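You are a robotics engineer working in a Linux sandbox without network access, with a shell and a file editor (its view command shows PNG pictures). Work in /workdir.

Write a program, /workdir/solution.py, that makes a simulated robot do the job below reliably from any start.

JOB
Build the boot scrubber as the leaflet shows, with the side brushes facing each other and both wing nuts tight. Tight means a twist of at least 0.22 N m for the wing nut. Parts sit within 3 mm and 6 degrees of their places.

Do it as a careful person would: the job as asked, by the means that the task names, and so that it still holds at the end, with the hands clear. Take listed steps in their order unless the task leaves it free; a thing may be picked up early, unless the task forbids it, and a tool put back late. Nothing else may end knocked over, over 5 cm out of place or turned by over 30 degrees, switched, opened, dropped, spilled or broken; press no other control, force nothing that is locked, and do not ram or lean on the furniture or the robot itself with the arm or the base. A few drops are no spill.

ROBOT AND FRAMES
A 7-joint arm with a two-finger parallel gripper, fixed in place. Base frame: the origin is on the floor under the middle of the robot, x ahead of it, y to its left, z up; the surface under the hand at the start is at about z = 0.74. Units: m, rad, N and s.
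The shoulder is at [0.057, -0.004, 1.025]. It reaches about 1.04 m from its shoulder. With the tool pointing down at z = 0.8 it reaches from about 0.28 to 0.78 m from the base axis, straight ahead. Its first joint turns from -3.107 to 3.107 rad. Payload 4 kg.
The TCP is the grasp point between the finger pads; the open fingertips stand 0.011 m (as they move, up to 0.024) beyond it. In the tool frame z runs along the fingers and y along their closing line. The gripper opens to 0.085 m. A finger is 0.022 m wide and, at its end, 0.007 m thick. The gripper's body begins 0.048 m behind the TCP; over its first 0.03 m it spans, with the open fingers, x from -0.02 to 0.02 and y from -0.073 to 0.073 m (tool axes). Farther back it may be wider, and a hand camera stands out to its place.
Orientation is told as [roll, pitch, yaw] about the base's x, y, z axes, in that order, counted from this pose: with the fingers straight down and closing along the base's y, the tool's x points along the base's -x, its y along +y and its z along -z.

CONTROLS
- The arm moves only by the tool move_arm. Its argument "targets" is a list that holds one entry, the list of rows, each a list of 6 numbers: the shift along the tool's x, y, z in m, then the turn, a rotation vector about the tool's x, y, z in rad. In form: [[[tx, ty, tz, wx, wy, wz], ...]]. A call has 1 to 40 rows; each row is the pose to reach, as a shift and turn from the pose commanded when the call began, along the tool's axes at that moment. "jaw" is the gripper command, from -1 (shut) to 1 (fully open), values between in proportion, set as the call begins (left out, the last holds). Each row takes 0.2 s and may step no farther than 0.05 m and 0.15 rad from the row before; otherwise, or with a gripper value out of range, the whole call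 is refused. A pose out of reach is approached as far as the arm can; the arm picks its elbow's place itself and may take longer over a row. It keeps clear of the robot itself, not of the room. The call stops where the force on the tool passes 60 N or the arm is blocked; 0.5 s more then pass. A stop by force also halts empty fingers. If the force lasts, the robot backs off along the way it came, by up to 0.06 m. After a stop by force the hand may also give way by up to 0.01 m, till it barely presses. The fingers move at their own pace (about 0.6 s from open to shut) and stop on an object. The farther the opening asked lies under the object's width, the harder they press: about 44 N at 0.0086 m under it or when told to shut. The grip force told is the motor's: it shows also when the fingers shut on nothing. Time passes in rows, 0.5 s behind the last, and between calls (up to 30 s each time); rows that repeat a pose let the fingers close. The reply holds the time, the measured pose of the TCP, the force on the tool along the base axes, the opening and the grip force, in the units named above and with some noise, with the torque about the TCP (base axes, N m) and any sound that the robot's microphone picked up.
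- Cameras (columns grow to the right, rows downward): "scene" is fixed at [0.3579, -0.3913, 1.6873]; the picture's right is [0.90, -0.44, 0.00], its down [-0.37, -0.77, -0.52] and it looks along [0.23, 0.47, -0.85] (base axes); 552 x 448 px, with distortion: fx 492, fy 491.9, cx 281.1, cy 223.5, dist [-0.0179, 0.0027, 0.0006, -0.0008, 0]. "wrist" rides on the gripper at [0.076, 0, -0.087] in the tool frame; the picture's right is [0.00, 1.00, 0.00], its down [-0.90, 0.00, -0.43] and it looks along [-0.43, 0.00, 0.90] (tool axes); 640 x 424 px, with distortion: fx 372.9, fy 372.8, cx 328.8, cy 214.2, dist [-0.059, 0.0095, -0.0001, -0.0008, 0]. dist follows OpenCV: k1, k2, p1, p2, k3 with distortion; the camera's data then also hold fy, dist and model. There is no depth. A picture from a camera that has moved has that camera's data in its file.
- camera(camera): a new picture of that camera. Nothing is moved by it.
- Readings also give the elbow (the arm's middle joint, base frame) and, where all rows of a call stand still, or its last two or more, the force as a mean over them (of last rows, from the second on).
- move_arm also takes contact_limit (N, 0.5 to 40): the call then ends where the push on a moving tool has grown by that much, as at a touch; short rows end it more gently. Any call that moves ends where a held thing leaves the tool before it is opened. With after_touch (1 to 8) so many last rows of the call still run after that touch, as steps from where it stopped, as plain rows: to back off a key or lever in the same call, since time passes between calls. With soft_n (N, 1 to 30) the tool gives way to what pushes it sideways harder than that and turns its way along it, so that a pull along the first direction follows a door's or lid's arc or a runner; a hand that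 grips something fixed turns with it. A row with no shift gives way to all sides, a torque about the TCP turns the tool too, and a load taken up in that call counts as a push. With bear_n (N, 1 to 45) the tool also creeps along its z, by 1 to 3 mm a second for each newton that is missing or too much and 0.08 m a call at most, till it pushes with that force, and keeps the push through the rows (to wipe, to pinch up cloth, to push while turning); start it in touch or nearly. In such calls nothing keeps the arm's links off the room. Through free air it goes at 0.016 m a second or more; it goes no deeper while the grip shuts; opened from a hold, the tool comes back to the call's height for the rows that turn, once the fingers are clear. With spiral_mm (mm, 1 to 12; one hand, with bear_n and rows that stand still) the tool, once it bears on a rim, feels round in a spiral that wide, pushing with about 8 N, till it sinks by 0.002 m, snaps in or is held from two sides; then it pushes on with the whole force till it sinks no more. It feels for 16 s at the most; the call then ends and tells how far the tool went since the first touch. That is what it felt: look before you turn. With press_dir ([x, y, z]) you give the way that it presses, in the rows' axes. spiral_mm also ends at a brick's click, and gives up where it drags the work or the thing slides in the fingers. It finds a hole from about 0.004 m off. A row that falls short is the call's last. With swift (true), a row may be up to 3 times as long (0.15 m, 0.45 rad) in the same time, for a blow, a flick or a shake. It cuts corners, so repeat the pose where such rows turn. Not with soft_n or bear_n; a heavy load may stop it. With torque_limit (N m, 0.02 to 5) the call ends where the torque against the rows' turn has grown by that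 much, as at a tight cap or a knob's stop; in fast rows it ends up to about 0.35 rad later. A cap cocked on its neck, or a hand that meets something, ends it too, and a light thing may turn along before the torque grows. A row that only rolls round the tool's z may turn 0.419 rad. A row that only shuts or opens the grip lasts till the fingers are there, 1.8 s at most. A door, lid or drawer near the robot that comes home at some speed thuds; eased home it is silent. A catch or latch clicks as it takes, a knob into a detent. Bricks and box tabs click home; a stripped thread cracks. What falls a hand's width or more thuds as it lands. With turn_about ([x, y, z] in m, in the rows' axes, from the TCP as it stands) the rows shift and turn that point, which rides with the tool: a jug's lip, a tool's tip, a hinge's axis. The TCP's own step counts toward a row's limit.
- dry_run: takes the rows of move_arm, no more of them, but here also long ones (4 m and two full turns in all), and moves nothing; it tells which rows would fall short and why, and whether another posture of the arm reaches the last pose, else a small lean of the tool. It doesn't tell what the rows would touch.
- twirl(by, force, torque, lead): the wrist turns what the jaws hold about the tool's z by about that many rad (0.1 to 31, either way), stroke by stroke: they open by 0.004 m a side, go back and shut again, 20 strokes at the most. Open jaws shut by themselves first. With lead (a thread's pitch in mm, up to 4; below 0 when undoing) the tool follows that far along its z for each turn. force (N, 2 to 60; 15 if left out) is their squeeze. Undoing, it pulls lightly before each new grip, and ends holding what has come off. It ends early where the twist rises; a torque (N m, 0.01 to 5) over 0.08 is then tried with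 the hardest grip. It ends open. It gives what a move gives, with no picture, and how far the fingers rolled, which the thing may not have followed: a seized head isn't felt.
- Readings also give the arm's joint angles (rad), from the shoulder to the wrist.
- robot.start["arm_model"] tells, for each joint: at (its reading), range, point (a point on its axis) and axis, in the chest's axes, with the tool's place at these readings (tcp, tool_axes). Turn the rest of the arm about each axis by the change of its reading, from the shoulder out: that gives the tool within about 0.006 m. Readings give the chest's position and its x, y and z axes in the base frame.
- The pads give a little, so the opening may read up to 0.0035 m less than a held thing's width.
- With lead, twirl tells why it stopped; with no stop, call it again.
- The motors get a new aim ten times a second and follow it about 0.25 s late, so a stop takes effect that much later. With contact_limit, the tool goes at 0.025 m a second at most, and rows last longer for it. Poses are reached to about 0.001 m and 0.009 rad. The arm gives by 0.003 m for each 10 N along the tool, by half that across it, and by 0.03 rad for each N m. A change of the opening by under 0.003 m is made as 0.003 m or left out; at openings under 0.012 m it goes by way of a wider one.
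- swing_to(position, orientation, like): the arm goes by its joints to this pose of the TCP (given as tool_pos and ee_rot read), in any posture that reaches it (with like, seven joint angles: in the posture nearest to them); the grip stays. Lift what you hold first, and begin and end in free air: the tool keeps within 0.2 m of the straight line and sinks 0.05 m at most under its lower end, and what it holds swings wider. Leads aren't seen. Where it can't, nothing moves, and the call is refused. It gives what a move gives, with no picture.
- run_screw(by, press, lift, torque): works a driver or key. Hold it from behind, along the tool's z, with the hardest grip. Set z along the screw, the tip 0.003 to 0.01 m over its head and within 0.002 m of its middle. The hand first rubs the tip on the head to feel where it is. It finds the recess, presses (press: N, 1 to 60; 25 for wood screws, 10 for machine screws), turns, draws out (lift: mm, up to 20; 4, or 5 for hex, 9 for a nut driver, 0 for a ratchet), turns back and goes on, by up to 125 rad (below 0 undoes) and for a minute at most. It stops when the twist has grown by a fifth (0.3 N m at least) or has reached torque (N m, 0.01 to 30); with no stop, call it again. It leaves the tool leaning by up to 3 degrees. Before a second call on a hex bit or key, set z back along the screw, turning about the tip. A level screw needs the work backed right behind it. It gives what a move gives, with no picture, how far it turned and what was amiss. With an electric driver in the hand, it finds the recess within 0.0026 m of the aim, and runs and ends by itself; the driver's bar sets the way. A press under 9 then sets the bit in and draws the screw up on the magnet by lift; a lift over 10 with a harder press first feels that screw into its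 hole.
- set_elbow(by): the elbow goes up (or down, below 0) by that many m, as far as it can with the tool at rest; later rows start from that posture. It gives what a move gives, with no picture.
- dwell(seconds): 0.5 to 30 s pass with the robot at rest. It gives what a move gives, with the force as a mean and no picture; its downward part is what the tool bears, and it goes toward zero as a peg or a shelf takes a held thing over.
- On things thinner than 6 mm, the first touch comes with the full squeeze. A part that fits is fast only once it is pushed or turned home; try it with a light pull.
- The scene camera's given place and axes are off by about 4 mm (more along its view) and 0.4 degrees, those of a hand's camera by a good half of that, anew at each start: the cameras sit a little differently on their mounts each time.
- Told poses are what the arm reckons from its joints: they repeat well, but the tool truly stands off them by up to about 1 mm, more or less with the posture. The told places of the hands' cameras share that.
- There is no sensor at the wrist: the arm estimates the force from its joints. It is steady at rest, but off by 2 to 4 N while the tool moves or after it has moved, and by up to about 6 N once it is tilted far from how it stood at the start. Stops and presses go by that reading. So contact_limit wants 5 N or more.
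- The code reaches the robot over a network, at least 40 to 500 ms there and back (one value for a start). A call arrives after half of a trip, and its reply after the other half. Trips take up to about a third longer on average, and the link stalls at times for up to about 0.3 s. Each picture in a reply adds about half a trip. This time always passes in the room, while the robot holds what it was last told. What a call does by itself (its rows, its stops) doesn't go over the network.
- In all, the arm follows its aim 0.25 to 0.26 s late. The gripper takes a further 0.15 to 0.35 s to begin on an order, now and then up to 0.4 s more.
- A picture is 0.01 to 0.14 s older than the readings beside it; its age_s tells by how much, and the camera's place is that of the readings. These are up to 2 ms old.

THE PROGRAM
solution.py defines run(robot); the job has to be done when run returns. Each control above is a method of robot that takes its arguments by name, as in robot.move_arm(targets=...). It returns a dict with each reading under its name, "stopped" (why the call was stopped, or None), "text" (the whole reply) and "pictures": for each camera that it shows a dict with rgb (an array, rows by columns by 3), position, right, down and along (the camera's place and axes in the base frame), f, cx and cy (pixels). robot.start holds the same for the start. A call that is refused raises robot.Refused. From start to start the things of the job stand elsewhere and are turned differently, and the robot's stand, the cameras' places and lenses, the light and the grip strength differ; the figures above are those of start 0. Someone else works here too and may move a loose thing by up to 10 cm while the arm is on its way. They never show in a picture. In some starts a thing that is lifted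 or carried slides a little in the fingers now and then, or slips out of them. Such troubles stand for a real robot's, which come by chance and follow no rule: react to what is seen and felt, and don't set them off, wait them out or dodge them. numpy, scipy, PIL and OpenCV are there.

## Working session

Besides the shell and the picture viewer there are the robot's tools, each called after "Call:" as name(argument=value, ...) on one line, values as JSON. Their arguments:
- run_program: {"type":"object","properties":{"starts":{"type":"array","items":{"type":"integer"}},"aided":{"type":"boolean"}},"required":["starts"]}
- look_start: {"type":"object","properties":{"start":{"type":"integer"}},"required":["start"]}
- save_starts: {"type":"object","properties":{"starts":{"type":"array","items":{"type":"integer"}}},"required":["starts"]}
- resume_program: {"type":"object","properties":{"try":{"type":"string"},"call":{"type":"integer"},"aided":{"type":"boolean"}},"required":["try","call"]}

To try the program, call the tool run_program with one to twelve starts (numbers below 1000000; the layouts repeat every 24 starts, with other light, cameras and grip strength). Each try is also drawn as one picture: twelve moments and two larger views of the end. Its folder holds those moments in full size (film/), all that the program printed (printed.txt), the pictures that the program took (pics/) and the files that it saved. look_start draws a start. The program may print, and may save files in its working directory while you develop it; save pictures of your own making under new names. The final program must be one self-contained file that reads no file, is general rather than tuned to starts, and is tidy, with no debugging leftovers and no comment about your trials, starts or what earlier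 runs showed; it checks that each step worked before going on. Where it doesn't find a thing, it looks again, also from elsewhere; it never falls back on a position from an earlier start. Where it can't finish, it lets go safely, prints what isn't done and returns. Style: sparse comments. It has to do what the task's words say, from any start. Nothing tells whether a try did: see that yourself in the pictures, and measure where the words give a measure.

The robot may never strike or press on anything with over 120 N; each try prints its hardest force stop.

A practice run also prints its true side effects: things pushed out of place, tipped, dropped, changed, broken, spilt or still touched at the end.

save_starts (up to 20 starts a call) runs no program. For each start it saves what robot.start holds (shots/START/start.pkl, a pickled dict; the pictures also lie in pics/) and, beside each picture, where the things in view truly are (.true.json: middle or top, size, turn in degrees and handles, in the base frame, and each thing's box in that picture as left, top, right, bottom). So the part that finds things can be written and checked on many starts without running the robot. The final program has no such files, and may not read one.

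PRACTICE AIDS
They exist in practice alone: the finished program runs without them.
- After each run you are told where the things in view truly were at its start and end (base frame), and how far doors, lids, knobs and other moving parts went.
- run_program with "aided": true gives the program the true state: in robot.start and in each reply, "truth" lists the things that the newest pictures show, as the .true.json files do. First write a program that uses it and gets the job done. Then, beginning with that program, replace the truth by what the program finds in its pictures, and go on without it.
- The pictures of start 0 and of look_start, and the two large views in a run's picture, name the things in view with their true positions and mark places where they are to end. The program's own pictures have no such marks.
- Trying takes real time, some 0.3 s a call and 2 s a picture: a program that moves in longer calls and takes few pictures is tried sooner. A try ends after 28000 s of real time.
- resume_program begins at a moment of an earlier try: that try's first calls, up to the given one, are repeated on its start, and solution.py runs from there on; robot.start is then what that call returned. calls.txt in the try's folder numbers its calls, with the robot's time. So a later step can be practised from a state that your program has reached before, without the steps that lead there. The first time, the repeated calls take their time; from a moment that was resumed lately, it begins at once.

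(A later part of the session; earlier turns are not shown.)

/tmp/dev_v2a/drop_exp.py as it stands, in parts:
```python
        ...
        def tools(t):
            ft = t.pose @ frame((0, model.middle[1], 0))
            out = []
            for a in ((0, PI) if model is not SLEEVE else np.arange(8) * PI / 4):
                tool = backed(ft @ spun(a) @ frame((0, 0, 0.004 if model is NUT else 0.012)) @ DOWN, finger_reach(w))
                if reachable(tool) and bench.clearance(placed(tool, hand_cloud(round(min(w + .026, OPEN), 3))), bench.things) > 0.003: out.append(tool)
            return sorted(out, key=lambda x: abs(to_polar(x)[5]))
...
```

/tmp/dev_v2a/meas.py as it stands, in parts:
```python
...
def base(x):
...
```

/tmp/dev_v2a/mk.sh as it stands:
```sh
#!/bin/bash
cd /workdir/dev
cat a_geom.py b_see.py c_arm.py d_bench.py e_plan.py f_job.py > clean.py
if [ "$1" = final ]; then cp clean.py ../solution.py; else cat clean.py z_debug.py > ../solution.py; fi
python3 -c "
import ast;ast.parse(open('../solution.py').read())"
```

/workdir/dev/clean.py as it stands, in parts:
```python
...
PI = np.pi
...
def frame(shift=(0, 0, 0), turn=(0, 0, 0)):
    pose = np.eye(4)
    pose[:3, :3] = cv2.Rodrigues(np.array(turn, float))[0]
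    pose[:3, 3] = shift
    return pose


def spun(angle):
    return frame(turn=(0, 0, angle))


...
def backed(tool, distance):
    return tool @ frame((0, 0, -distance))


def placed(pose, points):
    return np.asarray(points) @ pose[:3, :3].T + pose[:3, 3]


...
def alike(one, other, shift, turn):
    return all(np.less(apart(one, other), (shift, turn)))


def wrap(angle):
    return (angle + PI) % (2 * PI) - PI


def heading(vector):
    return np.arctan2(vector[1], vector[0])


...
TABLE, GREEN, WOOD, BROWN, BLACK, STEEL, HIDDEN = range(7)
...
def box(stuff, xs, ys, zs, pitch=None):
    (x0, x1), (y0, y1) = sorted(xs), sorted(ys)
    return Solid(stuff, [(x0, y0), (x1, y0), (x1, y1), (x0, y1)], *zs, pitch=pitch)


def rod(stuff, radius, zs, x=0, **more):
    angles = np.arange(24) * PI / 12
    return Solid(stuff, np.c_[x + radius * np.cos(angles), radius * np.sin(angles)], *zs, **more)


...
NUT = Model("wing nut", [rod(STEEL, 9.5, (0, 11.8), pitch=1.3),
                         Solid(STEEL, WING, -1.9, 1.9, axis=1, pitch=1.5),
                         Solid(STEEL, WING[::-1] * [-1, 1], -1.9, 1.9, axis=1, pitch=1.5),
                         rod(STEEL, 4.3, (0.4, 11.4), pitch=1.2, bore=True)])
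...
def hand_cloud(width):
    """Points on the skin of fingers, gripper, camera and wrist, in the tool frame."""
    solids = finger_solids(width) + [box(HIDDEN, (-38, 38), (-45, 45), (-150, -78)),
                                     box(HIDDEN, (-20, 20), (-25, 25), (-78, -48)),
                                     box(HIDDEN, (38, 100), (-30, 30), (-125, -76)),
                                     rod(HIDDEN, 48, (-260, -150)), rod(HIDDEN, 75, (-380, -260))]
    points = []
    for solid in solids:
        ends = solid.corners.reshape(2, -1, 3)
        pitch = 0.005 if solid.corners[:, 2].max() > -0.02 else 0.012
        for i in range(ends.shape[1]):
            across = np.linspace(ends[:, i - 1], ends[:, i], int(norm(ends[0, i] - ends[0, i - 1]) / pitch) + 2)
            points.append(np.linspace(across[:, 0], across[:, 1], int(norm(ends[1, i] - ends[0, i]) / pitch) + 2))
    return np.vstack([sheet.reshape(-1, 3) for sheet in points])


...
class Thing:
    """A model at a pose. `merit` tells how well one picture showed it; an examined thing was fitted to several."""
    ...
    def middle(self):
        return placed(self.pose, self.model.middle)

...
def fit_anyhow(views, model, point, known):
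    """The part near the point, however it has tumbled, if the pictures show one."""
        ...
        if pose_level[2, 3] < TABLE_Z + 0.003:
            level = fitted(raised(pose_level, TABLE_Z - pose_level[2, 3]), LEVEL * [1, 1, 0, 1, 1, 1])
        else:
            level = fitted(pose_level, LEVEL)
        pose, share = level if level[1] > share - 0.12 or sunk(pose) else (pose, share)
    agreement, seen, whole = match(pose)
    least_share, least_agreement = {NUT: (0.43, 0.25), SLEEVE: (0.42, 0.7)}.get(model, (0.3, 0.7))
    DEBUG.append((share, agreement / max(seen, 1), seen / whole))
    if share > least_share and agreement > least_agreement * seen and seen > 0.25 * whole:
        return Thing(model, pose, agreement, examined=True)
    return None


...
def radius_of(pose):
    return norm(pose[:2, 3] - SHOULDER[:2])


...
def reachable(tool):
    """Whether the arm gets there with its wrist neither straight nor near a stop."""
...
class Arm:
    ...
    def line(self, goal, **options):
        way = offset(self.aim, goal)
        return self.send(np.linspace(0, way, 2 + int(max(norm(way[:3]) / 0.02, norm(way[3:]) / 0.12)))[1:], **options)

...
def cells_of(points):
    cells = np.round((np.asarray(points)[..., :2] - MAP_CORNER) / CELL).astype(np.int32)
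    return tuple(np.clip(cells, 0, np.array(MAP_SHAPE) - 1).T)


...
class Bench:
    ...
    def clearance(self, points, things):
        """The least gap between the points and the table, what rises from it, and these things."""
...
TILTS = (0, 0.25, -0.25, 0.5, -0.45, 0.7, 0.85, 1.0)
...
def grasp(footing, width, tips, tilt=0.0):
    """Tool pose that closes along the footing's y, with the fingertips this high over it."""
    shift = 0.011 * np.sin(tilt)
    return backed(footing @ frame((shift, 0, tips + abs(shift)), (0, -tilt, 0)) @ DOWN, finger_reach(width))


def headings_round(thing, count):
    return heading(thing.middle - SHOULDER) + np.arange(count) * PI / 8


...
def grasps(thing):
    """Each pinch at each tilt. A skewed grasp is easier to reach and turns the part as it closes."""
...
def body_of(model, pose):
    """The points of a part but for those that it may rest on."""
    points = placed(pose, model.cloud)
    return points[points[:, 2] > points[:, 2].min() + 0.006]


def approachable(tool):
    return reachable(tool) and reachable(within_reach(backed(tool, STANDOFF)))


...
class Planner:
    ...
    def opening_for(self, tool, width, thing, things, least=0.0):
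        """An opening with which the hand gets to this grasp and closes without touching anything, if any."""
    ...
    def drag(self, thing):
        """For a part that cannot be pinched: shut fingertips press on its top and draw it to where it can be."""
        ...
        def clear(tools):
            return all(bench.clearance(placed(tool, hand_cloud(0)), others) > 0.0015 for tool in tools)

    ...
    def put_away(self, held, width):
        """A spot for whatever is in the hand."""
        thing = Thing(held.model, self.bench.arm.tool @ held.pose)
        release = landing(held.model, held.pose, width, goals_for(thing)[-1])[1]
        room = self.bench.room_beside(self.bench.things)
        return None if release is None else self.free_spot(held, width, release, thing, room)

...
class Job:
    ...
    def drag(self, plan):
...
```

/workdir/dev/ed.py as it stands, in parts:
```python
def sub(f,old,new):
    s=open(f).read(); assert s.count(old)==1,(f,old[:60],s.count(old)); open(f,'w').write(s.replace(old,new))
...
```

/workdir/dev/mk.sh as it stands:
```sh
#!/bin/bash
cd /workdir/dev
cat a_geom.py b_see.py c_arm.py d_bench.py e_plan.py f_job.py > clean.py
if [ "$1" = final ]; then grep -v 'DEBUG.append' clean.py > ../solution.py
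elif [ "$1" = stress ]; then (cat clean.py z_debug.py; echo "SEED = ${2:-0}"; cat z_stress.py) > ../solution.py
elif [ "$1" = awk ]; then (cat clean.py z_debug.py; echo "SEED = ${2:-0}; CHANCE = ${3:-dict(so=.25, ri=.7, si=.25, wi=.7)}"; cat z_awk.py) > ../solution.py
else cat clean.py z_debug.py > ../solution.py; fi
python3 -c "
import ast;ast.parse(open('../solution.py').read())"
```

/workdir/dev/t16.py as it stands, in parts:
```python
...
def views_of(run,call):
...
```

```bash
cd /workdir/dev; cat e_plan.py
```

```text
# ---------------------------------------------------------------- planning

STANDOFF = 0.11
STUD_REACH = 0.685
MOST_LEAN = 1.22
TILTS = (0, 0.25, -0.25, 0.5, -0.45, 0.7, 0.85, 1.0)
SKEWS = (0, 0.2, -0.2, 0.35, -0.35, 0.5, -0.5, 0.62, -0.62)
OFF_ITS_WINGS = 1.15  # a nut that is upside down falls on its side from as far as this
SLACK = 0.014

# tips: height of the fingertips over the part's underside while it is fitted; release: opening to let go of it;
# hover: height over the table at which it is lined up; end, home: how near to its seat it is taken, and has to get;
# tipping: from how steep a slant it falls into place by itself.
Hold = namedtuple("Hold", "tips release hover end home tipping")
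HOLDS = {SOLE: Hold(0.009, 0.052, CARRY_HEIGHT, -0.002, 0.003, 0.62),
         SLEEVE: Hold(0.025, 0.036, STUD_TOP + 0.02, 0.008, 0.012, 0.2),
         SIDE: Hold(0.020, 0.070, STUD_TOP + 0.02, -0.002, 0.003, 0.4),
         NUT: Hold(0.003, 0.056, STUD_TOP + 0.02, 0.003, 0.0105, 0.45)}

# Each seat has a twin, half a turn round the base.
SEATS = {SOLE: frame((0, POCKET_Y, PLATE_TOP)), SLEEVE: frame((STUD_X, 0, PLATE_TOP)),
         SIDE: frame((STUD_X, 0, 0.052), (0, 0, -PI / 2)), NUT: frame((STUD_X, 0, 0.097))}

# The tool pose and the opening to grasp a thing, its pose in the tool frame and its width there.
# It goes to a seat on the base, or else the tool takes it to a spot on the table. With no width, it is dragged there.
Plan = namedtuple("Plan", "thing tool opening held width seat spot")


def grasp(footing, width, tips, tilt=0.0):
    """Tool pose that closes along the footing's y, with the fingertips this high over it."""
    shift = 0.011 * np.sin(tilt)
    return backed(footing @ frame((shift, 0, tips + abs(shift)), (0, -tilt, 0)) @ DOWN, finger_reach(width))


def headings_round(thing, count):
    return heading(thing.middle - SHOULDER) + np.arange(count) * PI / 8


def wing_pinches(nut):
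    """A nut on its side rests on one wing, so only fingertips that graze the ground catch both."""
    x, y, _ = placed(nut.pose, [0, 0, 0.015])
    ground = placed(nut.pose, NUT.corners)[:, 2].min()
    for turn in (PI / 2, -PI / 2) if abs(nut.pose[2, 0]) < 0.5 else ():
        place = x, y, TABLE_Z if ground < TABLE_Z + 0.004 else ground
        yield 0.5, frame(place, (0, 0, heading(nut.pose[:3, 0]) + turn)), 0.042, 0.0


def pinches(thing):
    """Ways to close on a part however it lies: how awkward each is, its footing, width and fingertip height."""
    model, pose = thing.model, thing.pose
    axes = [axis for axis, size in zip(pose[:3, :3].T, model.size) if size < 0.06]
    if model is SLEEVE:
        axes = [spun(angle)[:3, 1] for angle in headings_round(thing, 8)] if thing.upright else axes[1:]
    elif model is NUT:
        axes = axes[1:]
        yield from wing_pinches(thing)
    alongs = (0, -0.02, 0.02, -0.04, 0.04) if model.size[0] > 0.1 else (0,)
    for axis, sign, along in product(axes, (1, -1), alongs):
        if abs(axis[2]) > 0.75:
            continue
        level = unit(np.cross(sign * axis, UP))
        footing = frame(placed(pose, model.middle + [along, 0, 0]))
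        footing[:3, :3] = np.transpose([level, sign * axis, np.cross(level, sign * axis)])
        points = placed(inv(footing) @ pose, model.cloud)
        xs, ys, zs = points[np.abs(points[:, 0]) < 0.013].T
        for tips in {0.003, 0.0065, 0.010, np.ptp(zs) - 0.013, np.ptp(zs) - 0.03}:
            held, higher = (zs > zs.min() + tips + rise for rise in (0.002, 0.004))
            if 0.003 <= tips < np.ptp(zs) - 0.008 and np.ptp(ys[held]) - np.ptp(ys[higher]) < 0.0012:
                width, middle = np.ptp(ys[held]), (ys[held].max() + ys[held].min()) / 2
                touched = xs[held & (np.abs(ys - middle) > width / 2 - 0.0005)].mean()
                awkward = 8 * abs(along) + 12 * min(tips, 0.03)
                yield awkward, footing @ frame((touched, middle, zs.min())), width, tips


def grasps(thing):
    """Each pinch at each tilt. A skewed grasp is easier to reach and turns the part as it closes."""
    round_about = thing.model is SLEEVE and thing.upright
    for awkward, footing, width, tips in pinches(thing):
        for tilt in TILTS if tips else (0,):
            skews = SKEWS if tips and not round_about else (0,)
            tools = {skew: grasp(footing @ spun(skew), width, tips, tilt) for skew in skews}
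            yield awkward + 0.5 * abs(tilt), tools, width


def body_of(model, pose):
    """The points of a part but for those that it may rest on."""
    points = placed(pose, model.cloud)
    return points[points[:, 2] > points[:, 2].min() + 0.006]


def approachable(tool):
    return reachable(tool) and reachable(within_reach(backed(tool, STANDOFF)))


def goals_for(thing):
    """The rests that would leave a part more nearly upright, the best first, and then the one that it has."""
    def uprightness(up):
        return abs(up[2]) if thing.model in REVERSIBLE else up[2]

    present = max(RESTS, key=lambda up: up @ thing.pose[2, :3])
    better = [up for up in RESTS if uprightness(up) > uprightness(present) and not up[0]]
    return sorted(better, key=uprightness, reverse=True) + [present]


def landing(model, held, width, up):
    """How awkward it is to let go of a held part so that `up` ends on top, and the lowest tool pose to do it in.

    Where the hand would meet the table, the part is left on an edge, from which it tips the rest of the way.
    """
    turn = between(held[:3, :3] @ up, -UP)
    tipping = OFF_ITS_WINGS if model is NUT and up[1] else HOLDS[model].tipping
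    press = -MM if model is NUT else 0.004
    options = []
    for short in np.linspace(0, min(norm(turn), tipping), 4):
        lean = norm(turn) - short
        tool = model.resting(DOWN @ frame(turn=lean * unit(turn)) @ held) @ inv(held)
        gap = placed(tool, hand_cloud(round(min(width + SLACK, OPEN), 3)))[:, 2].min() - TABLE_Z - 0.003
        if lean < MOST_LEAN and gap > -0.007:
            options.append((0.5 * lean + 1.5 * short + 200 * max(-gap - MM, 0), raised(tool, -min(gap, press))))
    return min(options, key=lambda option: option[0], default=(None, None))


def seated_tool(model, seat, held):
    """The tool pose that sets a held part on a seat (in the base frame), turned as suits the arm."""
    if model is NUT:
        tool = seat @ inv(held)
        return nudged(tool, seat, [0, 0, 0, 0, 0, 1.3 - to_polar(tool)[5]])
    turn = -heading(inv(held)[:3, 0]) if model is SLEEVE else 0
    tools = [seat @ spun(turn + flip) @ inv(held) for flip in ((0,) if model is SIDE else (PI, 0))]
    if model is SLEEVE and abs(to_polar(tools[0])[5]) < 2.5:
        return tools[0]
    return min(tools, key=lambda tool: abs(to_polar(tool)[5]))


def trail(base, stud, pull):
    """The poses that the base goes through when it is drawn along by a stud."""
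    lever = base[:2, 3] - stud
    tail, poses = stud + 1.75 * lever, []
    for share in np.linspace(0, 1, 6):
        head = stud + share * pull
        tail = head + 1.75 * norm(lever) * unit(tail - head)
        turn = heading(tail - head) - heading(lever)
        poses.append(frame((*head, 0), (0, 0, turn)) @ frame((*-stud, 0)) @ base)
    return poses


class Planner:
    def __init__(self, bench):
        self.bench = bench
        self.tried = []  # how parts were held since the last one was fitted; another way is preferred

    def opening_for(self, tool, width, thing, things, least=0.0):
        """An opening with which the hand gets to this grasp and closes without touching anything, if any."""
        others = [other for other in things if other is not thing]
        if self.bench.clearance(placed(tool, hand_cloud(round(width, 3))), others) < 0.002:
            return None
        for spare, margin in ((0.026, 0.005), (0.018, 0.003), (0.011, 0.002), (0.007, 0.0012)):
            opening = round(min(max(width + spare, least), OPEN), 3)
            if all(self.bench.clearance(placed(backed(tool, back), hand_cloud(opening)), things) > margin
                   for back in (0, 0.02, 0.045, 0.075, STANDOFF)):
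                return opening
        return None

    def effort(self, tool):
        """Prefers a wrist near its middle, and the grasp that the hand is already lined up for."""
        return 0.1 * abs(to_polar(tool)[5]) - 0.3 * alike(self.bench.arm.tool, backed(tool, STANDOFF), 0.02, 0.19)

    def direct(self, thing, seats, things):
        """A straight grasp from which the part goes right onto one of the seats."""
        model, width = thing.model, thing.model.size[1]
        turns = headings_round(thing, 16) - heading(thing.pose[:3, 0]) if model is SLEEVE else (0, PI)
        tools = [grasp(thing.pose @ frame((0, model.middle[1], 0)) @ spun(turn), width, HOLDS[model].tips)
                 for turn in turns if thing.upright]
        for tool in sorted(filter(reachable, tools), key=self.effort):
            held = inv(tool) @ thing.pose
            goals = [(seated_tool(model, self.bench.base @ seat, held), seat) for seat in seats]
            goals = [(abs(to_polar(goal)[5]) + 8 * apart(tool, goal)[0], seat)
                     for goal, seat in goals if reachable(goal)]
            opening = goals and self.opening_for(tool, width, thing, things)
            if opening:
                return Plan(thing, tool, opening, held, width, min(goals, key=lambda goal: goal[0])[1], None)
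        return None

    def fetch(self, thing, seats=(), reserved=()):
        """Any grasp, however slanted, that brings the part to a free spot, as nearly upright as can be."""
        model, things = thing.model, self.bench.things
        others = [other for other in things if other is not thing]
        room = self.bench.room_beside(others + list(reserved))
        for up in goals_for(thing):
            options = []
            for awkward, tools, width in grasps(thing):
                held = inv(tools[0]) @ thing.pose
                bother, release = landing(model, held, width, up)
                awkward += 0.4 * sum(alike(held, earlier, 0.003, 0.15) for earlier in self.tried)
                options += [(awkward + bother + 3 * abs(skew) + self.effort(tool), tool, held, width, skew, release)
                            for skew, tool in tools.items() if release is not None and approachable(tool)]
            for _, tool, held, width, skew, release in sorted(options, key=lambda option: option[0])[:400]:
                if skew and self.bench.clearance(body_of(model, tool @ held), others) < 0.002:
                    continue
                opening = self.opening_for(tool, width, thing, things, OPEN if skew else 0)
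                spot = self.free_spot(Thing(model, held), width, release, thing, room, seats) if opening else None
                if spot is not None:
                    return Plan(thing, tool, opening, held, width, None, spot)
        return None

    def free_spot(self, held, width, release, origin, room, seats=()):
        """The tool pose for letting go, moved to a place where the part is clear of everything and easy to take."""
        model, others = held.model, [thing for thing in self.bench.things if thing is not origin]
        hand = hand_cloud(round(min(width + SLACK, OPEN), 3))

        def strain(yaw):
            sideways, inward, roll = to_polar(frame((1, 0, 0)) @ spun(yaw) @ release)[3:]
            return 0.3 * abs(roll) + 0.3 * abs(sideways) + abs(inward + 0.1)

        places = [from_polar(radius, bearing, 0) @ DOWN
                  for radius, bearing in product((0.60, 0.54, 0.48, 0.42, 0.36), np.arange(-0.7, 1.2, 0.09))]
        places.sort(key=lambda place: norm(place[:2, 3] - origin.middle[:2]) + 1.5 * abs(radius_of(place) - 0.55))
        rooms = (0.05, 0.025) if (release @ held.pose)[2, 2] > 0.8 else (0.075, 0.05, 0.025)
        for least, place, yaw in product(rooms, places, sorted(np.arange(12) * PI / 6, key=strain)):
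            tool = place @ spun(yaw) @ release
            if room[cells_of(placed(tool @ held.pose, model.cloud))].min() < least:
                continue
            ends = (tool, backed(tool, 0.06))
            if not all(reachable(end) and self.bench.clearance(placed(end, hand), others) > 0.005 for end in ends):
                continue
            left = Thing(model, tidied(model, model.resting(tool @ held.pose, *place[:2, 3])))
            if not (seats and left.upright) or self.direct(left, seats, others + [left]):
                return tool
        return None

    def drag(self, thing):
        """For a part that cannot be pinched: shut fingertips press on its top and draw it to where it can be."""
        bench, model = self.bench, thing.model
        others = [other for other in bench.things if other is not thing]
        body = body_of(model, thing.pose)
        top = body[norm(body[:, :2] - thing.middle[:2], axis=1) < model.size[1] / 2 + 0.012, 2].max()
        least = min(bench.clearance(body, others), 0.004) - 0.002
        shifts = []
        for angle in heading(bench.base[:3, 0]) + np.arange(16) * PI / 8:
            for length in np.arange(1, 10) * 0.01:
                shift = length * spun(angle)[:3, 0]
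                gap = bench.clearance(body + shift, others)
                if gap < least:
                    break
                if length > 0.015:
                    shifts.append((0.2 * abs(length - 0.05) - gap, shift))
        touches = [grasp(frame((*thing.middle[:2], top), (0, 0, angle)) @ frame((*aside, 0)), 0, 0, tilt)
                   for aside in ((0, 0), (0.007, 0), (-0.007, 0), (0, 0.006), (0, -0.006))
                   for tilt in TILTS[:6] for angle in headings_round(thing, 16)]

        def clear(tools):
            return all(bench.clearance(placed(tool, hand_cloud(0)), others) > 0.0015 for tool in tools)

        touches = [tool for tool in touches
                   if approachable(tool) and clear(backed(tool, back) for back in (-0.002, 0.03, 0.07))]
        for _, shift in sorted(shifts, key=lambda shift: shift[0]) if touches else ():
            moved = Thing(model, frame(shift) @ thing.pose)
            if any(approachable(tools[0]) and self.opening_for(tools[0], width, moved, others + [moved])
                   for _, tools, width in grasps(moved)):
                for tool in touches:
                    way = [frame(share * shift) @ tool for share in np.linspace(0.125, 1, 8)]
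                    if reachable(way[-1]) and clear(way):
                        return Plan(thing, tool, 0.0, inv(tool) @ thing.pose, 0.0, None, way[-1])
        return None

    def put_away(self, held, width):
        """A spot for whatever is in the hand."""
        thing = Thing(held.model, self.bench.arm.tool @ held.pose)
        release = landing(held.model, held.pose, width, goals_for(thing)[-1])[1]
        room = self.bench.room_beside(self.bench.things)
        return None if release is None else self.free_spot(held, width, release, thing, room)

    def clear_away(self, things, gap):
        """A plan that moves a loose part which lies within this gap of the things."""
        near = distances_within(relief_of(things) == 0)
        plans = (self.fetch(thing, reserved=things) for thing in self.bench.loose
                 if thing not in things and near[cells_of(placed(thing.pose, thing.model.cloud))].min() < gap)
        return next(filter(None, plans), None)

    def next_move(self, model, seats):
        """A part that has fallen onto the base comes first, and one that is hemmed in is freed."""
        bench = self.bench
        parts = sorted((thing for thing in bench.loose if thing.model is model),
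                       key=lambda thing: norm(thing.middle - bench.arm.tool[:3, 3]))
        on_base = [thing for thing in parts if relief_of(bench.things[:1])[cells_of(thing.middle)] > 0]
        parts = on_base or parts
        for planning in (lambda thing: self.direct(thing, seats, bench.things), lambda thing: self.fetch(thing, seats),
                         lambda thing: self.clear_away([thing], 0.04), self.drag):
            plan = next(filter(None, map(planning, parts)), None)
            if plan:
                return plan
        return None
```

```bash
cd /workdir/dev; cat f_job.py; cat z_debug.py z_awk.py z_stress.py; cat ed.py lg.sh
```

```text
# ---------------------------------------------------------------- the job

TIGHT = 0.42  # well over the 0.22 N m asked for, since the arm only estimates the twist
STROKE_END = -1.83


class Job:
    def __init__(self, robot):
        self.arm = Arm(robot)
        self.bench = Bench(self.arm)
        self.planner = Planner(self.bench)

    def open_seats(self, model):
        taken = [thing.pose[:3, 3] for thing in self.bench.fitted if thing.model is model]
        seats = [spun(turn) @ SEATS[model] for turn in (0, PI)]
        return [seat for seat in seats if all(norm(seat[:3, 3] - place) > 0.03 for place in taken)]

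    def build(self):
        bench = self.bench
        bench.first_survey()
        for model in PARTS:
            if bench.count(model) < 2:
                with suppress(Setback):
                    bench.search(model)
        for model in PARTS:
            self.fit_both(model)
        views = bench.measure_base()
        for thing in list(bench.fitted):
            if thing.model is not SLEEVE and not bench.shows_seated(views, thing):
                bench.fitted.remove(thing)
                raise Setback(f"a {thing.model.name} has left its seat")

    def fit_both(self, model):
        setbacks = []
        for _ in range(30):
            try:
                self.step(model)
            except Setback as why:
                setbacks.append(why)
                self.recover()
            if not self.open_seats(model):
                return
            if len(setbacks) == 14:
                raise setbacks[-1]
        raise Setback(f"a {model.name} cannot be set upright")

    def step(self, model):
        bench, planner = self.bench, self.planner
        if not bench.measured:
            bench.measure_base()
        if bench.count(model) < 2:
            bench.search(model)
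        stud = max((bench.base @ seat for seat in self.open_seats(NUT)), key=radius_of)
        if radius_of(stud) > STUD_REACH:
            pull = unit(SHOULDER[:2] - stud[:2, 3]) * (radius_of(stud) - STUD_REACH + 0.012)
            swept = [Thing(BASE, pose) for pose in trail(bench.base, stud[:2, 3], pull)]
            planning = partial(planner.clear_away, swept, 0.015)
            if planning():
                self.move(planning)
            else:
                self.draw_base(stud[:2, 3], pull)
        elif not self.adopt(model):
            planning = partial(planner.next_move, model, self.open_seats(model))
            if not planning():
                for thing in [thing for thing in bench.loose if thing.model is model]:
                    bench.verify(thing)
            self.move(planning)

    def adopt(self, model):
        """Takes a loose part for fitted if it turns out to sit on its seat."""
        bench = self.bench
        for thing, seat in product(bench.loose, self.open_seats(model)):
            shift, turn = misfit(model, bench.base @ seat, thing.pose)
            lift, slant = (HOLDS[NUT].home, 0.15) if model is NUT else (0.002, 0.06)
            if thing.model is model and norm(shift[:2]) < 0.002 and shift[2] < lift and turn < slant:
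                bench.loose.remove(thing)
                if model is NUT:
                    self.screw(seat, thing.pose)
                else:
                    bench.fitted.append(Thing(model, seat))
                return True
        return False

    def move(self, planning):
        plan = self.confirmed(planning)
        self.bench.loose.remove(plan.thing)
        if not plan.width:
            self.drag(plan)
            return
        self.take(plan)
        if plan.seat is not None:
            self.fit(plan.seat)
            return
        left = Thing(plan.thing.model, plan.spot @ plan.held)
        self.set_down(plan.spot)
        if plan.thing.upright:
            self.bench.loose.append(Thing(left.model, left.model.resting(left.pose, *left.middle[:2])))
        else:
            self.bench.examine(left.middle, left.model)

    def confirmed(self, planning):
        """Looks at the part from close by until the plan stands."""
        bench = self.bench
        plan = planning()
        for _ in range(6):
            if plan is None:
                raise Setback("no part can be grasped")
            thing, count = plan.thing, bench.count(plan.thing.model)
            thing.merit = 0
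            bench.note(bench.look_from(backed(plan.tool, STANDOFF)))
            doubtful = thing in bench.loose and not thing.examined
            if doubtful:
                bench.verify(thing)
            if bench.count(thing.model) < min(count, 2):
                raise Setback(f"the {thing.model.name} is no longer where it was")
            before, plan = plan, planning()
            if plan and not doubtful and alike(before.tool, plan.tool, 0.015, 0.25):
                return plan
        raise Setback("the part is never where it was expected")

    def close_on(self, tool, opening, width, give=0.0055):
        """From its standoff, takes the hand to a grasp and shuts it."""
        arm = self.arm
        arm.reach(within_reach(backed(tool, STANDOFF - 0.02)), opening=opening)
        if not arm.line(tool, contact_limit=12):
            raise Setback("the hand met something on its way in")
        arm.grip(0)
        if not width - give < arm.width < width + 0.0055:
            raise Setback("the fingers did not close on what they should have")

    def take(self, plan):
        arm = self.arm
        self.planner.tried.append(plan.held)
        self.close_on(plan.tool, plan.opening, plan.width, 0.011 if plan.seat is None else 0.0055)
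        along, _, deep = offset(plan.tool, arm.tool)[:3]
        arm.held = Thing(plan.thing.model, frame((-along, 0, -deep)) @ plan.held)

    def drag(self, plan):
        arm, shift = self.arm, plan.spot[:3, 3] - plan.tool[:3, 3]
        arm.reach(within_reach(backed(plan.tool, STANDOFF - 0.04)), opening=0)
        arm.line(backed(plan.tool, -0.006), contact_limit=6)
        self.bench.measured = False
        arm.line(frame(shift) @ arm.aim, bear_n=7, press_dir=(-arm.aim[2, :3]).tolist(), contact_limit=15)
        arm.line(within_reach(backed(arm.aim, 0.07)))
        self.bench.examine(plan.thing.middle + shift, plan.thing.model)

    def let_go(self, opening):
        self.arm.held = None
        self.arm.grip(min(opening, OPEN))

    def set_down(self, spot):
        arm = self.arm
        self.bench.carry(raised(spot, CARRY_HEIGHT))
        arm.line(spot, contact_limit=7)
        self.let_go(arm.width + SLACK)
        arm.reach(backed(arm.aim, 0.06))

    def check_hold(self, view):
        """Finds how the held part sits in the fingers now. A slight slant is more likely noise, and is left out."""
        held = self.arm.held
        view = self.bench.again(view, finger_solids(self.arm.width))

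        def fitted(start, give):
            return fit_edges([view], held.model, start, give, view.tool, (10, 6, 4, 3))

        before = view.tool @ held.pose
        _, rough = climb(lambda pose: view.match(held.model, pose, view.colours)[0], held.model, before,
                         (0.004, 0, 0.004, 0, 0.1, 0), axes=view.tool[:3, :3])
        fits = [fitted(start, IN_HAND) for start in (before, rough)]
        pose, share = fits[1] if fits[1][1] > fits[0][1] + 0.05 else fits[0]
        if apart(before, pose)[1] < 0.044:
            shift = (Thing(held.model, pose).middle - Thing(held.model, before).middle)
            pose, share = fitted(frame(shift) @ before, IN_HAND * [1, 1, 1, 1, 0, 1])
        if share < 0.25:
            raise Setback(f"the {held.model.name} has turned in the fingers")
        held.pose = inv(view.tool) @ pose
        return share

    def line_up(self, seat):
        """Holds the part over its seat, looks how it sits in the fingers, and returns the tool pose that seats it."""
        arm, bench, held = self.arm, self.bench, self.arm.held
        seen_for = None
        for _ in range(5):
            goal = seated_tool(held.model, bench.base @ seat, held.pose)
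            hand = placed(raised(goal, max(HOLDS[held.model].end, 0)), hand_cloud(round(arm.width, 3)))
            if not reachable(goal) or bench.clearance(hand, bench.things[:1]) < 0:
                raise Setback(f"the {held.model.name} cannot be fitted as it is held")
            if seen_for is not None and alike(seen_for, goal, 0.008, 0.1):
                return goal
            if held.model is not SOLE:
                bench.carry_round(seat, goal)
            bench.carry(raised(goal, HOLDS[held.model].hover - seat[2, 3]))
            self.check_hold(bench.look())
            seen_for = goal
        raise Setback(f"the {held.model.name} cannot be lined up")

    def lower_onto(self, seat):
        """Tells whether the held part went home."""
        arm, hold = self.arm, HOLDS[self.arm.held.model]
        goal = self.line_up(seat)
        clear = raised(goal, (0.02 if arm.held.model is SOLE else STUD_TOP) + 0.008 - seat[2, 3])
        arm.reach(clear)
        for feel in (False, True):
            if feel:
                arm.send(np.zeros((2, 6)), bear_n=8, spiral_mm=3)
            if arm.aim[2, 3] > goal[2, 3] + hold.end:
                arm.line(raised(arm.aim, goal[2, 3] + hold.end - arm.aim[2, 3]), contact_limit=7)
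            if arm.tool[2, 3] - goal[2, 3] < hold.home:
                return True
        arm.rise(clear[2, 3] + 0.005)
        return False

    def fit(self, seat):
        arm, held = self.arm, self.arm.held
        if not any(self.lower_onto(seat) for _ in range(2)):
            self.bench.measured = False
            raise Setback(f"the {held.model.name} does not go onto its seat")
        self.let_go(HOLDS[held.model].release)
        if held.model is NUT:
            self.screw(seat, arm.tool @ held.pose)
        else:
            self.accept(Thing(held.model, seat))

    def accept(self, thing):
        """Draws the hand back and counts the part as fitted if a picture bears that out."""
        bench = self.bench
        self.arm.rise(0.92)
        if not bench.shows_seated([bench.look()], thing) and not bench.shows_seated(bench.measure_base(), thing):
            raise Setback(f"the {thing.model.name} is not seen on its seat")
        bench.fitted.append(thing)
        self.planner.tried.clear()

    def screw(self, seat, nut):
        """Runs the nut down by half turns, each with a fresh grip, until it is tight."""
        arm, bench = self.arm, self.bench
        width, place = NUT.size[1], (bench.base @ seat)[:3, 3]

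        def on_axis(pose):
            return grasp(frame(place, (0, 0, heading(pose[:3, 0]))), width, 0.004)

        tool = min((on_axis(nut @ spun(turn)) for turn in (0, PI)), key=lambda tool: abs(to_polar(tool)[5] - 0.2))
        if apart(arm.aim, tool)[0] > 0.02:
            arm.travel(raised(tool, 0.04), HOLDS[NUT].release)
        arm.reach(tool)
        for stroke in range(24):
            arm.grip(0)
            if abs(arm.width - width) > 0.006:
                raise Setback("the fingers did not close on the wing nut")
            resists = not arm.spin(arm.roll - STROKE_END, sink=0.0015 * (stroke < 2), torque_limit=0.5)
            twist = self.tighten() if resists else 0
            arm.grip(HOLDS[NUT].release)
            if resists and abs(twist - arm.twist()) > TIGHT:
                self.accept(Thing(NUT, seat @ spun(heading((inv(bench.base @ seat) @ arm.tool)[:3, 0]))))
                bench.measured = False
                return
            if apart(arm.aim, on_axis(arm.aim))[0] > 0.0003:
                arm.line(on_axis(arm.aim))
            if arm.roll < -0.8:
                arm.spin(-PI)
        raise Setback("the wing nut does not get tight")

    def tighten(self):
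        """Turns on in small steps and returns the steady twist reached."""
        for _ in range(8):
            twist = self.arm.twist()
            if abs(twist) > 0.7 or self.arm.roll < 0.15 - ROLL_RANGE:
                return twist
            self.arm.spin(0.1)
        return self.arm.twist()

    def draw_base(self, stud, pull):
        """Draws the base nearer by the tip of a stud that the upright hand would not reach."""
        arm, bench = self.arm, self.bench
        footings = [frame((*stud, TABLE_Z + STUD_TOP - 0.007), (0, 0, heading(-pull))) @ frame(turn=(0, -lean, 0))
                    @ spun(side) for lean in np.arange(0, 0.5, 0.05) for side in (PI / 2, -PI / 2)]
        for tool in (grasp(footing, 0.008, -0.005) for footing in footings):
            if reachable(tool) and bench.clearance(placed(tool, hand_cloud(0.03)), bench.things) > 0.001:
                break
        else:
            raise Setback("the base is out of reach")
        bench.look_from(backed(tool, STANDOFF))
        bench.measured = False
        self.close_on(tool, 0.03, 0.01)
        arm.line(frame((*pull, 0)) @ arm.aim)
        bench.base = trail(bench.base, stud, pull)[-1]
        arm.grip(0.03)
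        arm.rise(0.9)
        for view in bench.measure_base():
            bench.note(view)

    def recover(self):
        """Sets down what is still held and takes the hand clear."""
        arm = self.arm
        spot = self.planner.put_away(arm.held, arm.width) if arm.held else None
        if spot is not None:
            with suppress(Setback):
                self.set_down(spot)
        if arm.held:
            arm.held = None
            arm.line(raised(arm.aim, min(TABLE_Z + 0.03 - arm.aim[2, 3], -MM)), contact_limit=7)
        self.let_go(arm.width + SLACK)
        arm.line(within_reach(backed(arm.aim, 0.04)))
        arm.rise(TRAVEL_Z)


def run(robot):
    job = Job(robot)
    try:
        job.build()
        print("The boot scrubber is built and both wing nuts are tight.")
    except Setback as why:
        missing = ", ".join(model.name for model in PARTS for _ in job.open_seats(model))
        print(f"Not done, as {why}. Still to be fitted: {missing}.")
    with suppress(Setback):
        job.arm.rise(1.05)


# ==== development logging
import pickle as _pk, time as _time, traceback as _tb
DEBUG = []
_LOG = open('log.txt', 'w', buffering=1)
_S = {'n': 0, 'truth': None, 'calls': 0, 'clock': 0}
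def _log(*a):
    print(f"[{_S['calls']}]", *a, file=_LOG)
def _f(v, k=1000, d=1):
    return (np.round(np.asarray(v, float) * k, d) + 0.0).tolist()
def _pose(p):
    return f"{_f(p[:3,3])} yaw {np.degrees(heading(p[:3,0])):.1f} tilt {np.degrees(np.arccos(np.clip(p[2,2],-1,1))):.1f}"
def _near(name, p):
    c = [t for t in (_S['truth'] or []) if name in t['name']]
    if not c: return ''
    t = min(c, key=lambda t: norm(np.array(t['centre']) - p))
    return f"err {_f(p - t['centre'])} tyaw {t['yaw']} ttilt {t['tilt']}"
def _thing(x):
    return f"{x.model.name} {_pose(x.pose)} m{round(x.merit)}{'x' if x.examined else ''} {_near(x.model.name, x.middle)}"
class _Robot:
    def __init__(s, r): s._r = r; s.start = r.start; s.Refused = r.Refused
    def __getattr__(s, name):
        def call(**kw):
            rep = getattr(s._r, name)(**kw); _S['calls'] += 1; _S['clock'] = rep.get('clock', _S['clock'])
            if name == 'camera':
                _S['truth'] = rep.get('truth'); return rep
            known = ('clock','tool_pos','ee_rot','wrist_force','moment','grip_','joint','elbow','chest','mean force')
            extra = [t[:110] for t in rep['text'].split('\n') if not t.startswith(known)]
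            o = {k: (round(v, 2) if k == 'jaw' else v) for k, v in kw.items() if k != 'targets'}
            _log('   .', name[:4], len(kw['targets'][0]) if 'targets' in kw else '', o or '', 'p', _f(rep['tool_pos']), 'r', rep['ee_rot'], 'F', rep['wrist_force'], 'Mz', rep['moment'][2], 'w', rep['grip_width'], rep['grip_force'], 'q', [rep['joint angles'][i] for i in (2, 4, 5, 6)], *extra)
            if extra: _log('EXTRA', *extra)
            return rep
        return call
def _wrap(cls, name, after):
    inner = getattr(cls, name)
    def outer(self, *a, **k):
        t = _time.process_time(); r = inner(self, *a, **k)
        after(self, r, _time.process_time() - t, *a); return r
    setattr(cls, name, outer)
def _looked(b, v, t):
    _S['n'] += 1; h = b.arm.held
    _pk.dump(dict(picture=v.picture, tool=v.tool, width=b.arm.width, tint=b.tint, mount=b.mount, base=b.base, truth=_S['truth'], held=h and (h.model.name, h.pose.copy()), fitted=[(x.model.name, x.pose) for x in b.fitted], loose=[(x.model.name, x.pose, -1 if x.examined else x.merit) for x in b.loose], bare=b.bare, skyline=b.skyline.astype(np.float16)), open(f"v{_S['n']}.pkl", 'wb'))
    _log('  look', _S['n'], 't', round(_S['clock']))
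def _dbg():
    out = [_f(x, 1, 2) for x in DEBUG]; DEBUG.clear(); return out
def _planned(p, r, t, *a):
    if r is None: return _log('PLAN none %.1fs' % t)
    _log('PLAN', 'seat' if r.seat is not None else ('spot ' if r.width else 'spot DRAG ') + str(_f(to_polar(r.spot), 1, 2)), _thing(r.thing), 'polar', _f(to_polar(r.tool), 1, 2), 'w', _f(r.width), 'open', r.opening, '%.1fs' % t)
_wrap(Bench, 'look', _looked)
_wrap(Bench, 'first_survey', lambda b, r, t: [_log('  loose', _thing(x)) for x in b.loose])
_wrap(Bench, 'measure_base', lambda b, r, t, *a: _log('CAL', _f(b.mount[:3, 3] - CAMERA), _pose(b.base), 'share %.2f' % fit_edges(r, b.assembly, b.base, ON_TABLE / 1000, reaches=(2,))[1], _near('base', b.base[:3, 3] + [0, 0, .0555])))
_wrap(Bench, 'locate_base', lambda b, r, t, *a: _log('LOCATE', _pose(b.base)))
_wrap(Bench, 'examine', lambda b, r, t, p, m: _log('EXAMINE', _f(p), _dbg(), [_thing(x) for x in b.loose if x.examined], '%.0fs' % t))
_wrap(Bench, 'search', lambda b, r, t, m: _log('SEARCHED', m.name, [_thing(x) for x in b.loose if x.model is m]))
_wrap(Bench, 'shows_seated', lambda b, r, t, v, x: _log('SEATED', x.model.name, len(v), r, _dbg(), _near(x.model.name, placed(b.base, x.middle))))
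_wrap(Planner, 'next_move', _planned)
_wrap(Planner, 'clear_away', lambda p, r, t, *a: r and _log('CLEAR', _thing(r.thing)))
_wrap(Arm, 'regroup', lambda a, r, t: _log('REGROUP', a.joints))
_wrap(Job, 'draw_base', lambda j, r, t, s, p: _log('DRAWN', _f(p), _pose(j.bench.base)))
_wrap(Job, 'tighten', lambda j, r, t: _log('TWIST', r))
_wrap(Job, 'adopt', lambda j, r, t, m: r and _log('ADOPTED', m.name))
_ch = Job.check_hold
def _check(j, v):
    b = j.arm.held.pose.copy(); r = _ch(j, v); h = j.arm.held
    _log('HOLD', h.model.name, _f(r or 0, 1, 2), 'mid', _f(placed(h.pose, h.model.middle) - placed(b, h.model.middle)), 'turn', _f(Rotation.from_matrix(h.pose[:3, :3] @ b[:3, :3].T).as_rotvec(), 57.3), _near(h.model.name, placed(v.tool @ h.pose, h.model.middle)))
    return r
Job.check_hold = _check
_si = Setback.__init__
def _sinit(s, *a):
    _si(s, *a); _log('SETBACK', *a); print('setback:', *a)
Setback.__init__ = _sinit
_run = run
def run(robot):
    t = _time.time()
    try: _run(_Robot(robot))
    except Exception: _log(_tb.format_exc()); print(_tb.format_exc()[-500:])
    _log('END', round(_time.time() - t), 's real', round(_S['clock']), 's sim')

# ==== development only: drops parts in awkward places
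_RNG = {}
_fit = Job.fit
def _afit(j, seat):
    arm, b = j.arm, j.bench
    rng = _RNG.setdefault('r', np.random.default_rng(int(abs(arm.robot.start['tool_pos'][1]) * 1e4) + SEED))
    name = arm.held.model.name
    if _RNG.get(name, 0) < 1 and rng.random() < CHANCE[name[:2]]:
        _RNG[name] = _RNG.get(name, 0) + 1
        mode = rng.random()
        for _ in range(3000):
            if mode < 0.7: x, y, _z = placed(b.base, [rng.uniform(-.13, .13), rng.uniform(-.09, .09), 0])
            else:
                x, y = rng.uniform(.7, .9), rng.uniform(-.3, .5)
                if not 0.01 < b.room_beside([])[cells_of(np.array([x, y]))] < 0.035: continue
            p = to_polar(frame((x, y, .8))); p[4] = -max(0, (p[0] - .68) * 3) + rng.uniform(-.2, 0); p[3] = rng.uniform(-.3, .3); p[5] = rng.uniform(-2, 2)
            if reachable(raised(from_polar(*p), .04)) and reachable(raised(from_polar(*p), .12)): break
        b.carry(raised(from_polar(*p), .1), passing=True)
        _log('DROP', name, 'base' if mode < .7 else 'leaflet', _f(placed(inv(b.base), arm.tool[:3, 3]), 1000, 0))
        arm.send(np.zeros((3, 6)), arm.width + 0.02)
    return _fit(j, seat)
Job.fit = _afit

# ==== development only: lets go of parts on the way, to practise picking them up again
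_RNG = {}
_send = Arm.send
def _ssend(arm, rows, opening=None, **options):
    rng = _RNG.setdefault('r', np.random.default_rng(int(abs(arm.robot.start['tool_pos'][1]) * 1e4) + SEED))
    if arm.held and not options and len(rows) >= 8 and abs(rows[-1][0]) + abs(rows[-1][1]) > 0.05:
        name = arm.held.model.name
        if _RNG.get(name, 0) < 2 and rng.random() < 0.45:
            _RNG[name] = _RNG.get(name, 0) + 1
            k = rng.integers(3, len(rows)); _send(arm, rows[:k])
            if rng.random() < 0.75 and to_polar(arm.aim)[0] > 0.42:
                p = to_polar(arm.aim); p[2] += 0.02; p[3] = rng.uniform(-.9, .9); p[4] = rng.uniform(-.7, 0.1)
                if reachable(from_polar(*p)): arm.line(raised(arm.aim, .02)); arm.line(from_polar(*p))
            _log('DROP', name, _f(to_polar(arm.aim), 1, 2))
            return _send(arm, np.zeros((3, 6)), arm.width + 0.02)
    return _send(arm, rows, opening, **options)
Arm.send = _ssend
def sub(f,old,new):
    s=open(f).read(); assert s.count(old)==1,(f,old[:60],s.count(old)); open(f,'w').write(s.replace(old,new))
def span(f,a,b,new):
    s=open(f).read(); i=s.index(a); j=s.index(b,i) if b else len(s); open(f,'w').write(s[:i]+new+s[j:])
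A,B,C,D,E,F,Z='a_geom.py','b_see.py','c_arm.py','d_bench.py','e_plan.py','f_job.py','z_debug.py'
#!/bin/bash
# short digest of a run's log
grep -E "${2:-SETB|EXAM|DROP|REGR|DRAWN|ADOPT|LOCATE|CLEAR|PLAN (spot|none)|False|END|Error|File}" /workdir/runs/$1/log.txt | python3 -c "
import sys,re
last=None
for l in sys.stdin:
    l=l.strip(); l=re.sub(r' (tyaw \S+|ttilt(?= ))','',l); l=re.sub(r'(\d)\.\d(?=[,\]])',r'\1',l) if 0 else l
    l=l.replace('riser sleeve','sleeve').replace(' brush','').replace('wing nut','nut').replace(', ',',')
    k=l.split(' ',1)[1][:24]
    if k!=last or 'PLAN' not in l: print(l[:${3:-200}])
    last=k"
```

```bash
cd /workdir/dev; python3 - <<'EOF'
from ed import *
sub(A,"""box(HIDDEN, (-38, 38), (-45, 45), (-150, -78)),""","""rod(HIDDEN, 55, (-150, -78)),""")
sub(E,"""        self.tried = []  # how parts were held since the last one was fitted; another way is preferred
""","""        self.tried = []  # how parts were held since the last one was fitted; another way is preferred
        self.blocked = []  # tool poses on the way to which the hand has met something
""")
sub(E,"""        if self.bench.clearance(placed(tool, hand_cloud(round(width, 3))), others) < 0.002:
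            return None
        for spare""","""        if any(alike(tool, other, 0.005, 0.1) for other in self.blocked):
            return None
        if self.bench.clearance(placed(tool, hand_cloud(round(width, 3))), others) < 0.002:
            return None
        for spare""")
sub(F,"""        if not arm.line(tool, contact_limit=12):
""","""        if not arm.line(tool, contact_limit=12):
            self.planner.blocked.append(tool)
""")
sub(F,"""        self.planner.tried.clear()
""","""        self.planner = Planner(bench)
""")
sub(F,"""        arm = self.arm
        spot = self.planner.put_away(arm.held, arm.width) if arm.held else None
""","""        arm, bench = self.arm, self.bench
        if norm(arm.tool[:2, 3] - bench.base[:2, 3]) < 0.22:
            bench.measured = False
        spot = self.planner.put_away(arm.held, arm.width) if arm.held else None
""")
sub(B,"""    if share > least_share and agreement > least_agreement * seen and seen > 0.25 * whole:
""","""    if share > 0.62 and seen > 0.5 * whole:
        least_agreement = min(least_agreement, 0.5)
    if share > least_share and agreement > least_agreement * seen and seen > 0.25 * whole:
""")
EOF
./mk.sh; cat t16.py; cat > t18.py <<'EOF'
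from t16 import *
vs,b,p,d=views_of('020_start1',293); t=fit_anyhow(vs,NUT,p,b.things); b.loose.append(t)
print(np.round(t.pose,3), t.middle)
print(Planner(b).drag(t))
thing=t; model=NUT; bench=b
others = [other for other in bench.things if other is not thing]
body = body_of(model, thing.pose)
top = body[norm(body[:, :2] - thing.middle[:2], axis=1) < model.size[1] / 2 + 0.012, 2].max()
print(top, bench.clearance(body, others), radius_of(frame(t.middle)))
touches = [(tilt,angle,grasp(frame((*thing.middle[:2], top), (0, 0, angle)) @ frame((*aside, 0)), 0, 0, tilt))
           for aside in ((0, 0),)
           for tilt in TILTS[:6] for angle in headings_round(thing, 16)]
for tilt,angle,tool in touches:
    if reachable(tool): print(tilt, round(angle,2), approachable(tool), [round(bench.clearance(placed(backed(tool,k), hand_cloud(0)), others),4) for k in (-.002,.03,.07)])
i,j=cells_of(t.middle); print(np.round(b.skyline[i-8:i+9,j-8:j+9]*1000).astype(int))
EOF
python3 t18.py
```

```text
from tv import *
import re
def views_of(run,call):
    for l in open(f'/workdir/runs/{run}/log.txt'):
        m=re.search(r'look (\d+)',l)
        if m: k=int(m[1])
        m=re.match(r'\[%d\] EXAMINE (\[.*?\])'%call,l)
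        if m: break
    vs=[ld(run,n) for n in range(k-2,k+1)]; d=vs[-1][1]
    b=mkbench(d); b.skyline=b.skyline.astype(float)
    return [v for v,_ in vs],b,np.array(eval(m[1]))/1e3,d
if __name__=='__main__':
  ims=[]
  for a in sys.argv[1:]:
    run,call,name=a.split(':'); vs,b,p,d=views_of(run,int(call)); m=[x for x in PARTS if x.name.startswith(name)][0]
    t=fit_anyhow(vs,m,p,b.things); print(a,np.round(DEBUG[-1],2),t and (np.round(t.middle,4),np.round(t.pose[2,:3],2)),[x['centre'] for x in d['truth'] or [] if x['name']==m.name],[(x.model.name,np.round(x.middle,3)) for x in b.loose if x.model is m])
    for v in vs:
        bx=around(v,p,70); im=overlay(v,[t] if t else [],k=2,box=bx)
        cl=overlay(v,[],cls=True,k=2,box=bx,colours=np.where(v.foreign&~v.top,HIDDEN,v.colours)); ims+=[im,cl[::2,::2]]
  mont([np.hstack([a,cv2.copyMakeBorder(c,0,140,0,0,0)]) for a,c in zip(ims[::2],ims[1::2])],'/workdir/v/a.png',3,0.9)
[[-0.079  0.088  0.993  0.838]
 [ 0.939 -0.328  0.104  0.118]
 [ 0.334  0.941 -0.056  0.75 ]
 [ 0.     0.     0.     1.   ]] [0.8486679  0.11867245 0.74918685]
None
0.7592624587493635 0.008695394447445378 0.7975463703293635
0.25 0.15 True [np.float64(-0.0357), np.float64(0.0254), np.float64(0.09)]
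0.5 0.15 True [np.float64(0.015), np.float64(0.0155), np.float64(0.0305)]
0.5 0.54 True [np.float64(0.0203), np.float64(0.0262), np.float64(0.0424)]
0.5 0.93 True [np.float64(0.0203), np.float64(0.0451), np.float64(0.0835)]
0.5 5.65 True [np.float64(0.0203), np.float64(0.0282), np.float64(0.0402)]
0.5 6.04 True [np.float64(0.0178), np.float64(0.0183), np.float64(0.04)]
-0.45 2.51 True [np.float64(0.005), np.float64(0.007), np.float64(0.0363)]
-0.45 2.9 True [np.float64(-0.0091), np.float64(0.0003), np.float64(0.0156)]
-0.45 3.68 True [np.float64(-0.0006), np.float64(0.0003), np.float64(0.0283)]
-0.45 4.08 True [np.float64(0.0202), np.float64(0.0289), np.float64(0.0365)]
0.7 0.54 True [np.float64(0.0077), np.float64(0.0085), np.float64(0.0162)]
0.7 0.93 True [np.float64(0.0204), np.float64(0.0307), np.float64(0.0328)]
0.7 5.65 True [np.float64(0.0116), np.float64(0.0113), np.float64(0.0251)]
0.7 6.04 True [np.float64(0.0024), np.float64(0.0028), np.float64(0.0147)]
[[ 0  0  0  0  0  0  0  0  0  0  0  0  0  0  0  0  0]
 [ 0  0  0  0  0  0  0  0  0  0  0  0  0  0  0  0  0]
 [ 0  0  0  0  0  0  0  0  0  0  0  0  0  0  0  0  0]
 [ 0  0  0  0  0  0  0  0  0  0  0  0  0  0  0  0  0]
 [ 0  0  0  0  0  0  0  0  0  0  0  0  0  0  0  0  0]
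 [ 0  0  0  0  0  0  0  0  0  0  0  0  0  0  0  0  0]
 [ 0  0  0  0  0  0  0  0  0  0  0  0  0  0  0  0  0]
 [ 0  0  0  0  0  0  0  0  0  0  0  0  0  0  0  0  0]
 [ 0  0  0  0  0  0  0  0  0  0  0  0  0  0  0  0  0]
 [ 0  0  0  0  0  0  0  0  0  0  0  0  0  0  0  0  0]
 [ 0  0  0  0  0  0  0  0  0  0  0  0  0  0  0  0  0]
 [ 0  0  0  0  0  0  0  0  0  0  0  0  0  0  0  0  0]
 [ 0  0  0  0  0  0  0  0  0  0  0  0  0 15 15 15 15]
 [15 15 15 15 15 15 15 15 15 15 15 15 15 21 30 30 30]
 [30 30 30 30 30 30 30 30 30 30 30 30 30 33 42 45 45]
 [45 45 45 45 45 45 45 45 45 45 45 45 45 48 54 60 60]
 [60 60 60 60 60 60 60 60 60 60 60 60 60 63 66 75 75]]
```

```bash
cd /workdir/dev; cat >> t18.py <<'EOF'
print('base', b.base[:3,3], heading(b.base[:3,0]), [(x.model.name,np.round(x.middle,3)) for x in b.loose])
least = min(bench.clearance(body, others), 0.004) - 0.002
for angle in heading(bench.base[:3, 0]) + np.arange(16) * PI / 8:
    r=[]
    for length in np.arange(1, 10) * 0.01:
        shift = length * spun(angle)[:3, 0]
        gap = bench.clearance(body + shift, others)
        if gap<least: break
        moved = Thing(model, frame(shift) @ thing.pose)
        r.append((round(gap*1000), sum(approachable(tools[0]) for _,tools,w in grasps(moved)), sum(bool(approachable(tools[0]) and Planner(b).opening_for(tools[0], w, moved, others + [moved])) for _,tools,w in grasps(moved))))
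    print(round(wrap(angle),2), r)
EOF
python3 t18.py | tail -17
```

```text
base [0.61132852 0.11699253 0.74      ] -0.09745998406157627 [('wing nut', array([0.849, 0.119, 0.749]))]
-0.1 [(9, 0, 0)]
0.3 [(9, 0, 0)]
0.69 [(9, 0, 0)]
1.08 [(9, 0, 0)]
1.47 [(9, 0, 0), (9, 0, 0), (9, 0, 0), (9, 0, 0), (9, 0, 0), (9, 0, 0), (9, 0, 0)]
1.87 [(9, 0, 0), (9, 0, 0), (9, 0, 0), (9, 0, 0), (9, 0, 0), (9, 0, 0), (9, 0, 0), (9, 0, 0), (9, 0, 0)]
2.26 [(9, 0, 0), (9, 0, 0), (9, 0, 0), (9, 0, 0), (9, 0, 0), (9, 0, 0), (9, 0, 0), (9, 0, 0), (9, 0, 0)]
2.65 [(9, 0, 0), (9, 0, 0), (9, 0, 0), (9, 0, 0), (9, 0, 0), (9, 0, 0), (9, 0, 0), (9, 0, 0), (9, 0, 0)]
3.04 [(9, 0, 0), (9, 0, 0), (9, 0, 0), (9, 0, 0), (9, 0, 0), (9, 0, 0), (9, 0, 0), (9, 0, 0), (9, np.int64(1), 0)]
-2.85 [(9, 0, 0), (9, 0, 0), (9, 0, 0), (9, 0, 0), (9, 0, 0), (9, 0, 0), (9, 0, 0), (9, 0, 0), (9, np.int64(1), 0)]
-2.45 [(9, 0, 0), (9, 0, 0), (9, 0, 0), (9, 0, 0), (9, 0, 0), (9, 0, 0), (9, 0, 0), (9, 0, 0), (9, 0, 0)]
-2.06 [(9, 0, 0), (9, 0, 0), (9, 0, 0), (9, 0, 0), (9, 0, 0), (9, 0, 0), (9, 0, 0), (9, 0, 0), (9, 0, 0)]
-1.67 [(9, 0, 0), (9, 0, 0), (9, 0, 0), (9, 0, 0), (9, 0, 0), (9, 0, 0), (9, 0, 0), (9, 0, 0), (9, 0, 0)]
-1.28 [(9, 0, 0), (9, 0, 0), (9, 0, 0), (9, 0, 0)]
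-0.88 [(9, 0, 0)]
-0.49 [(9, 0, 0)]
```

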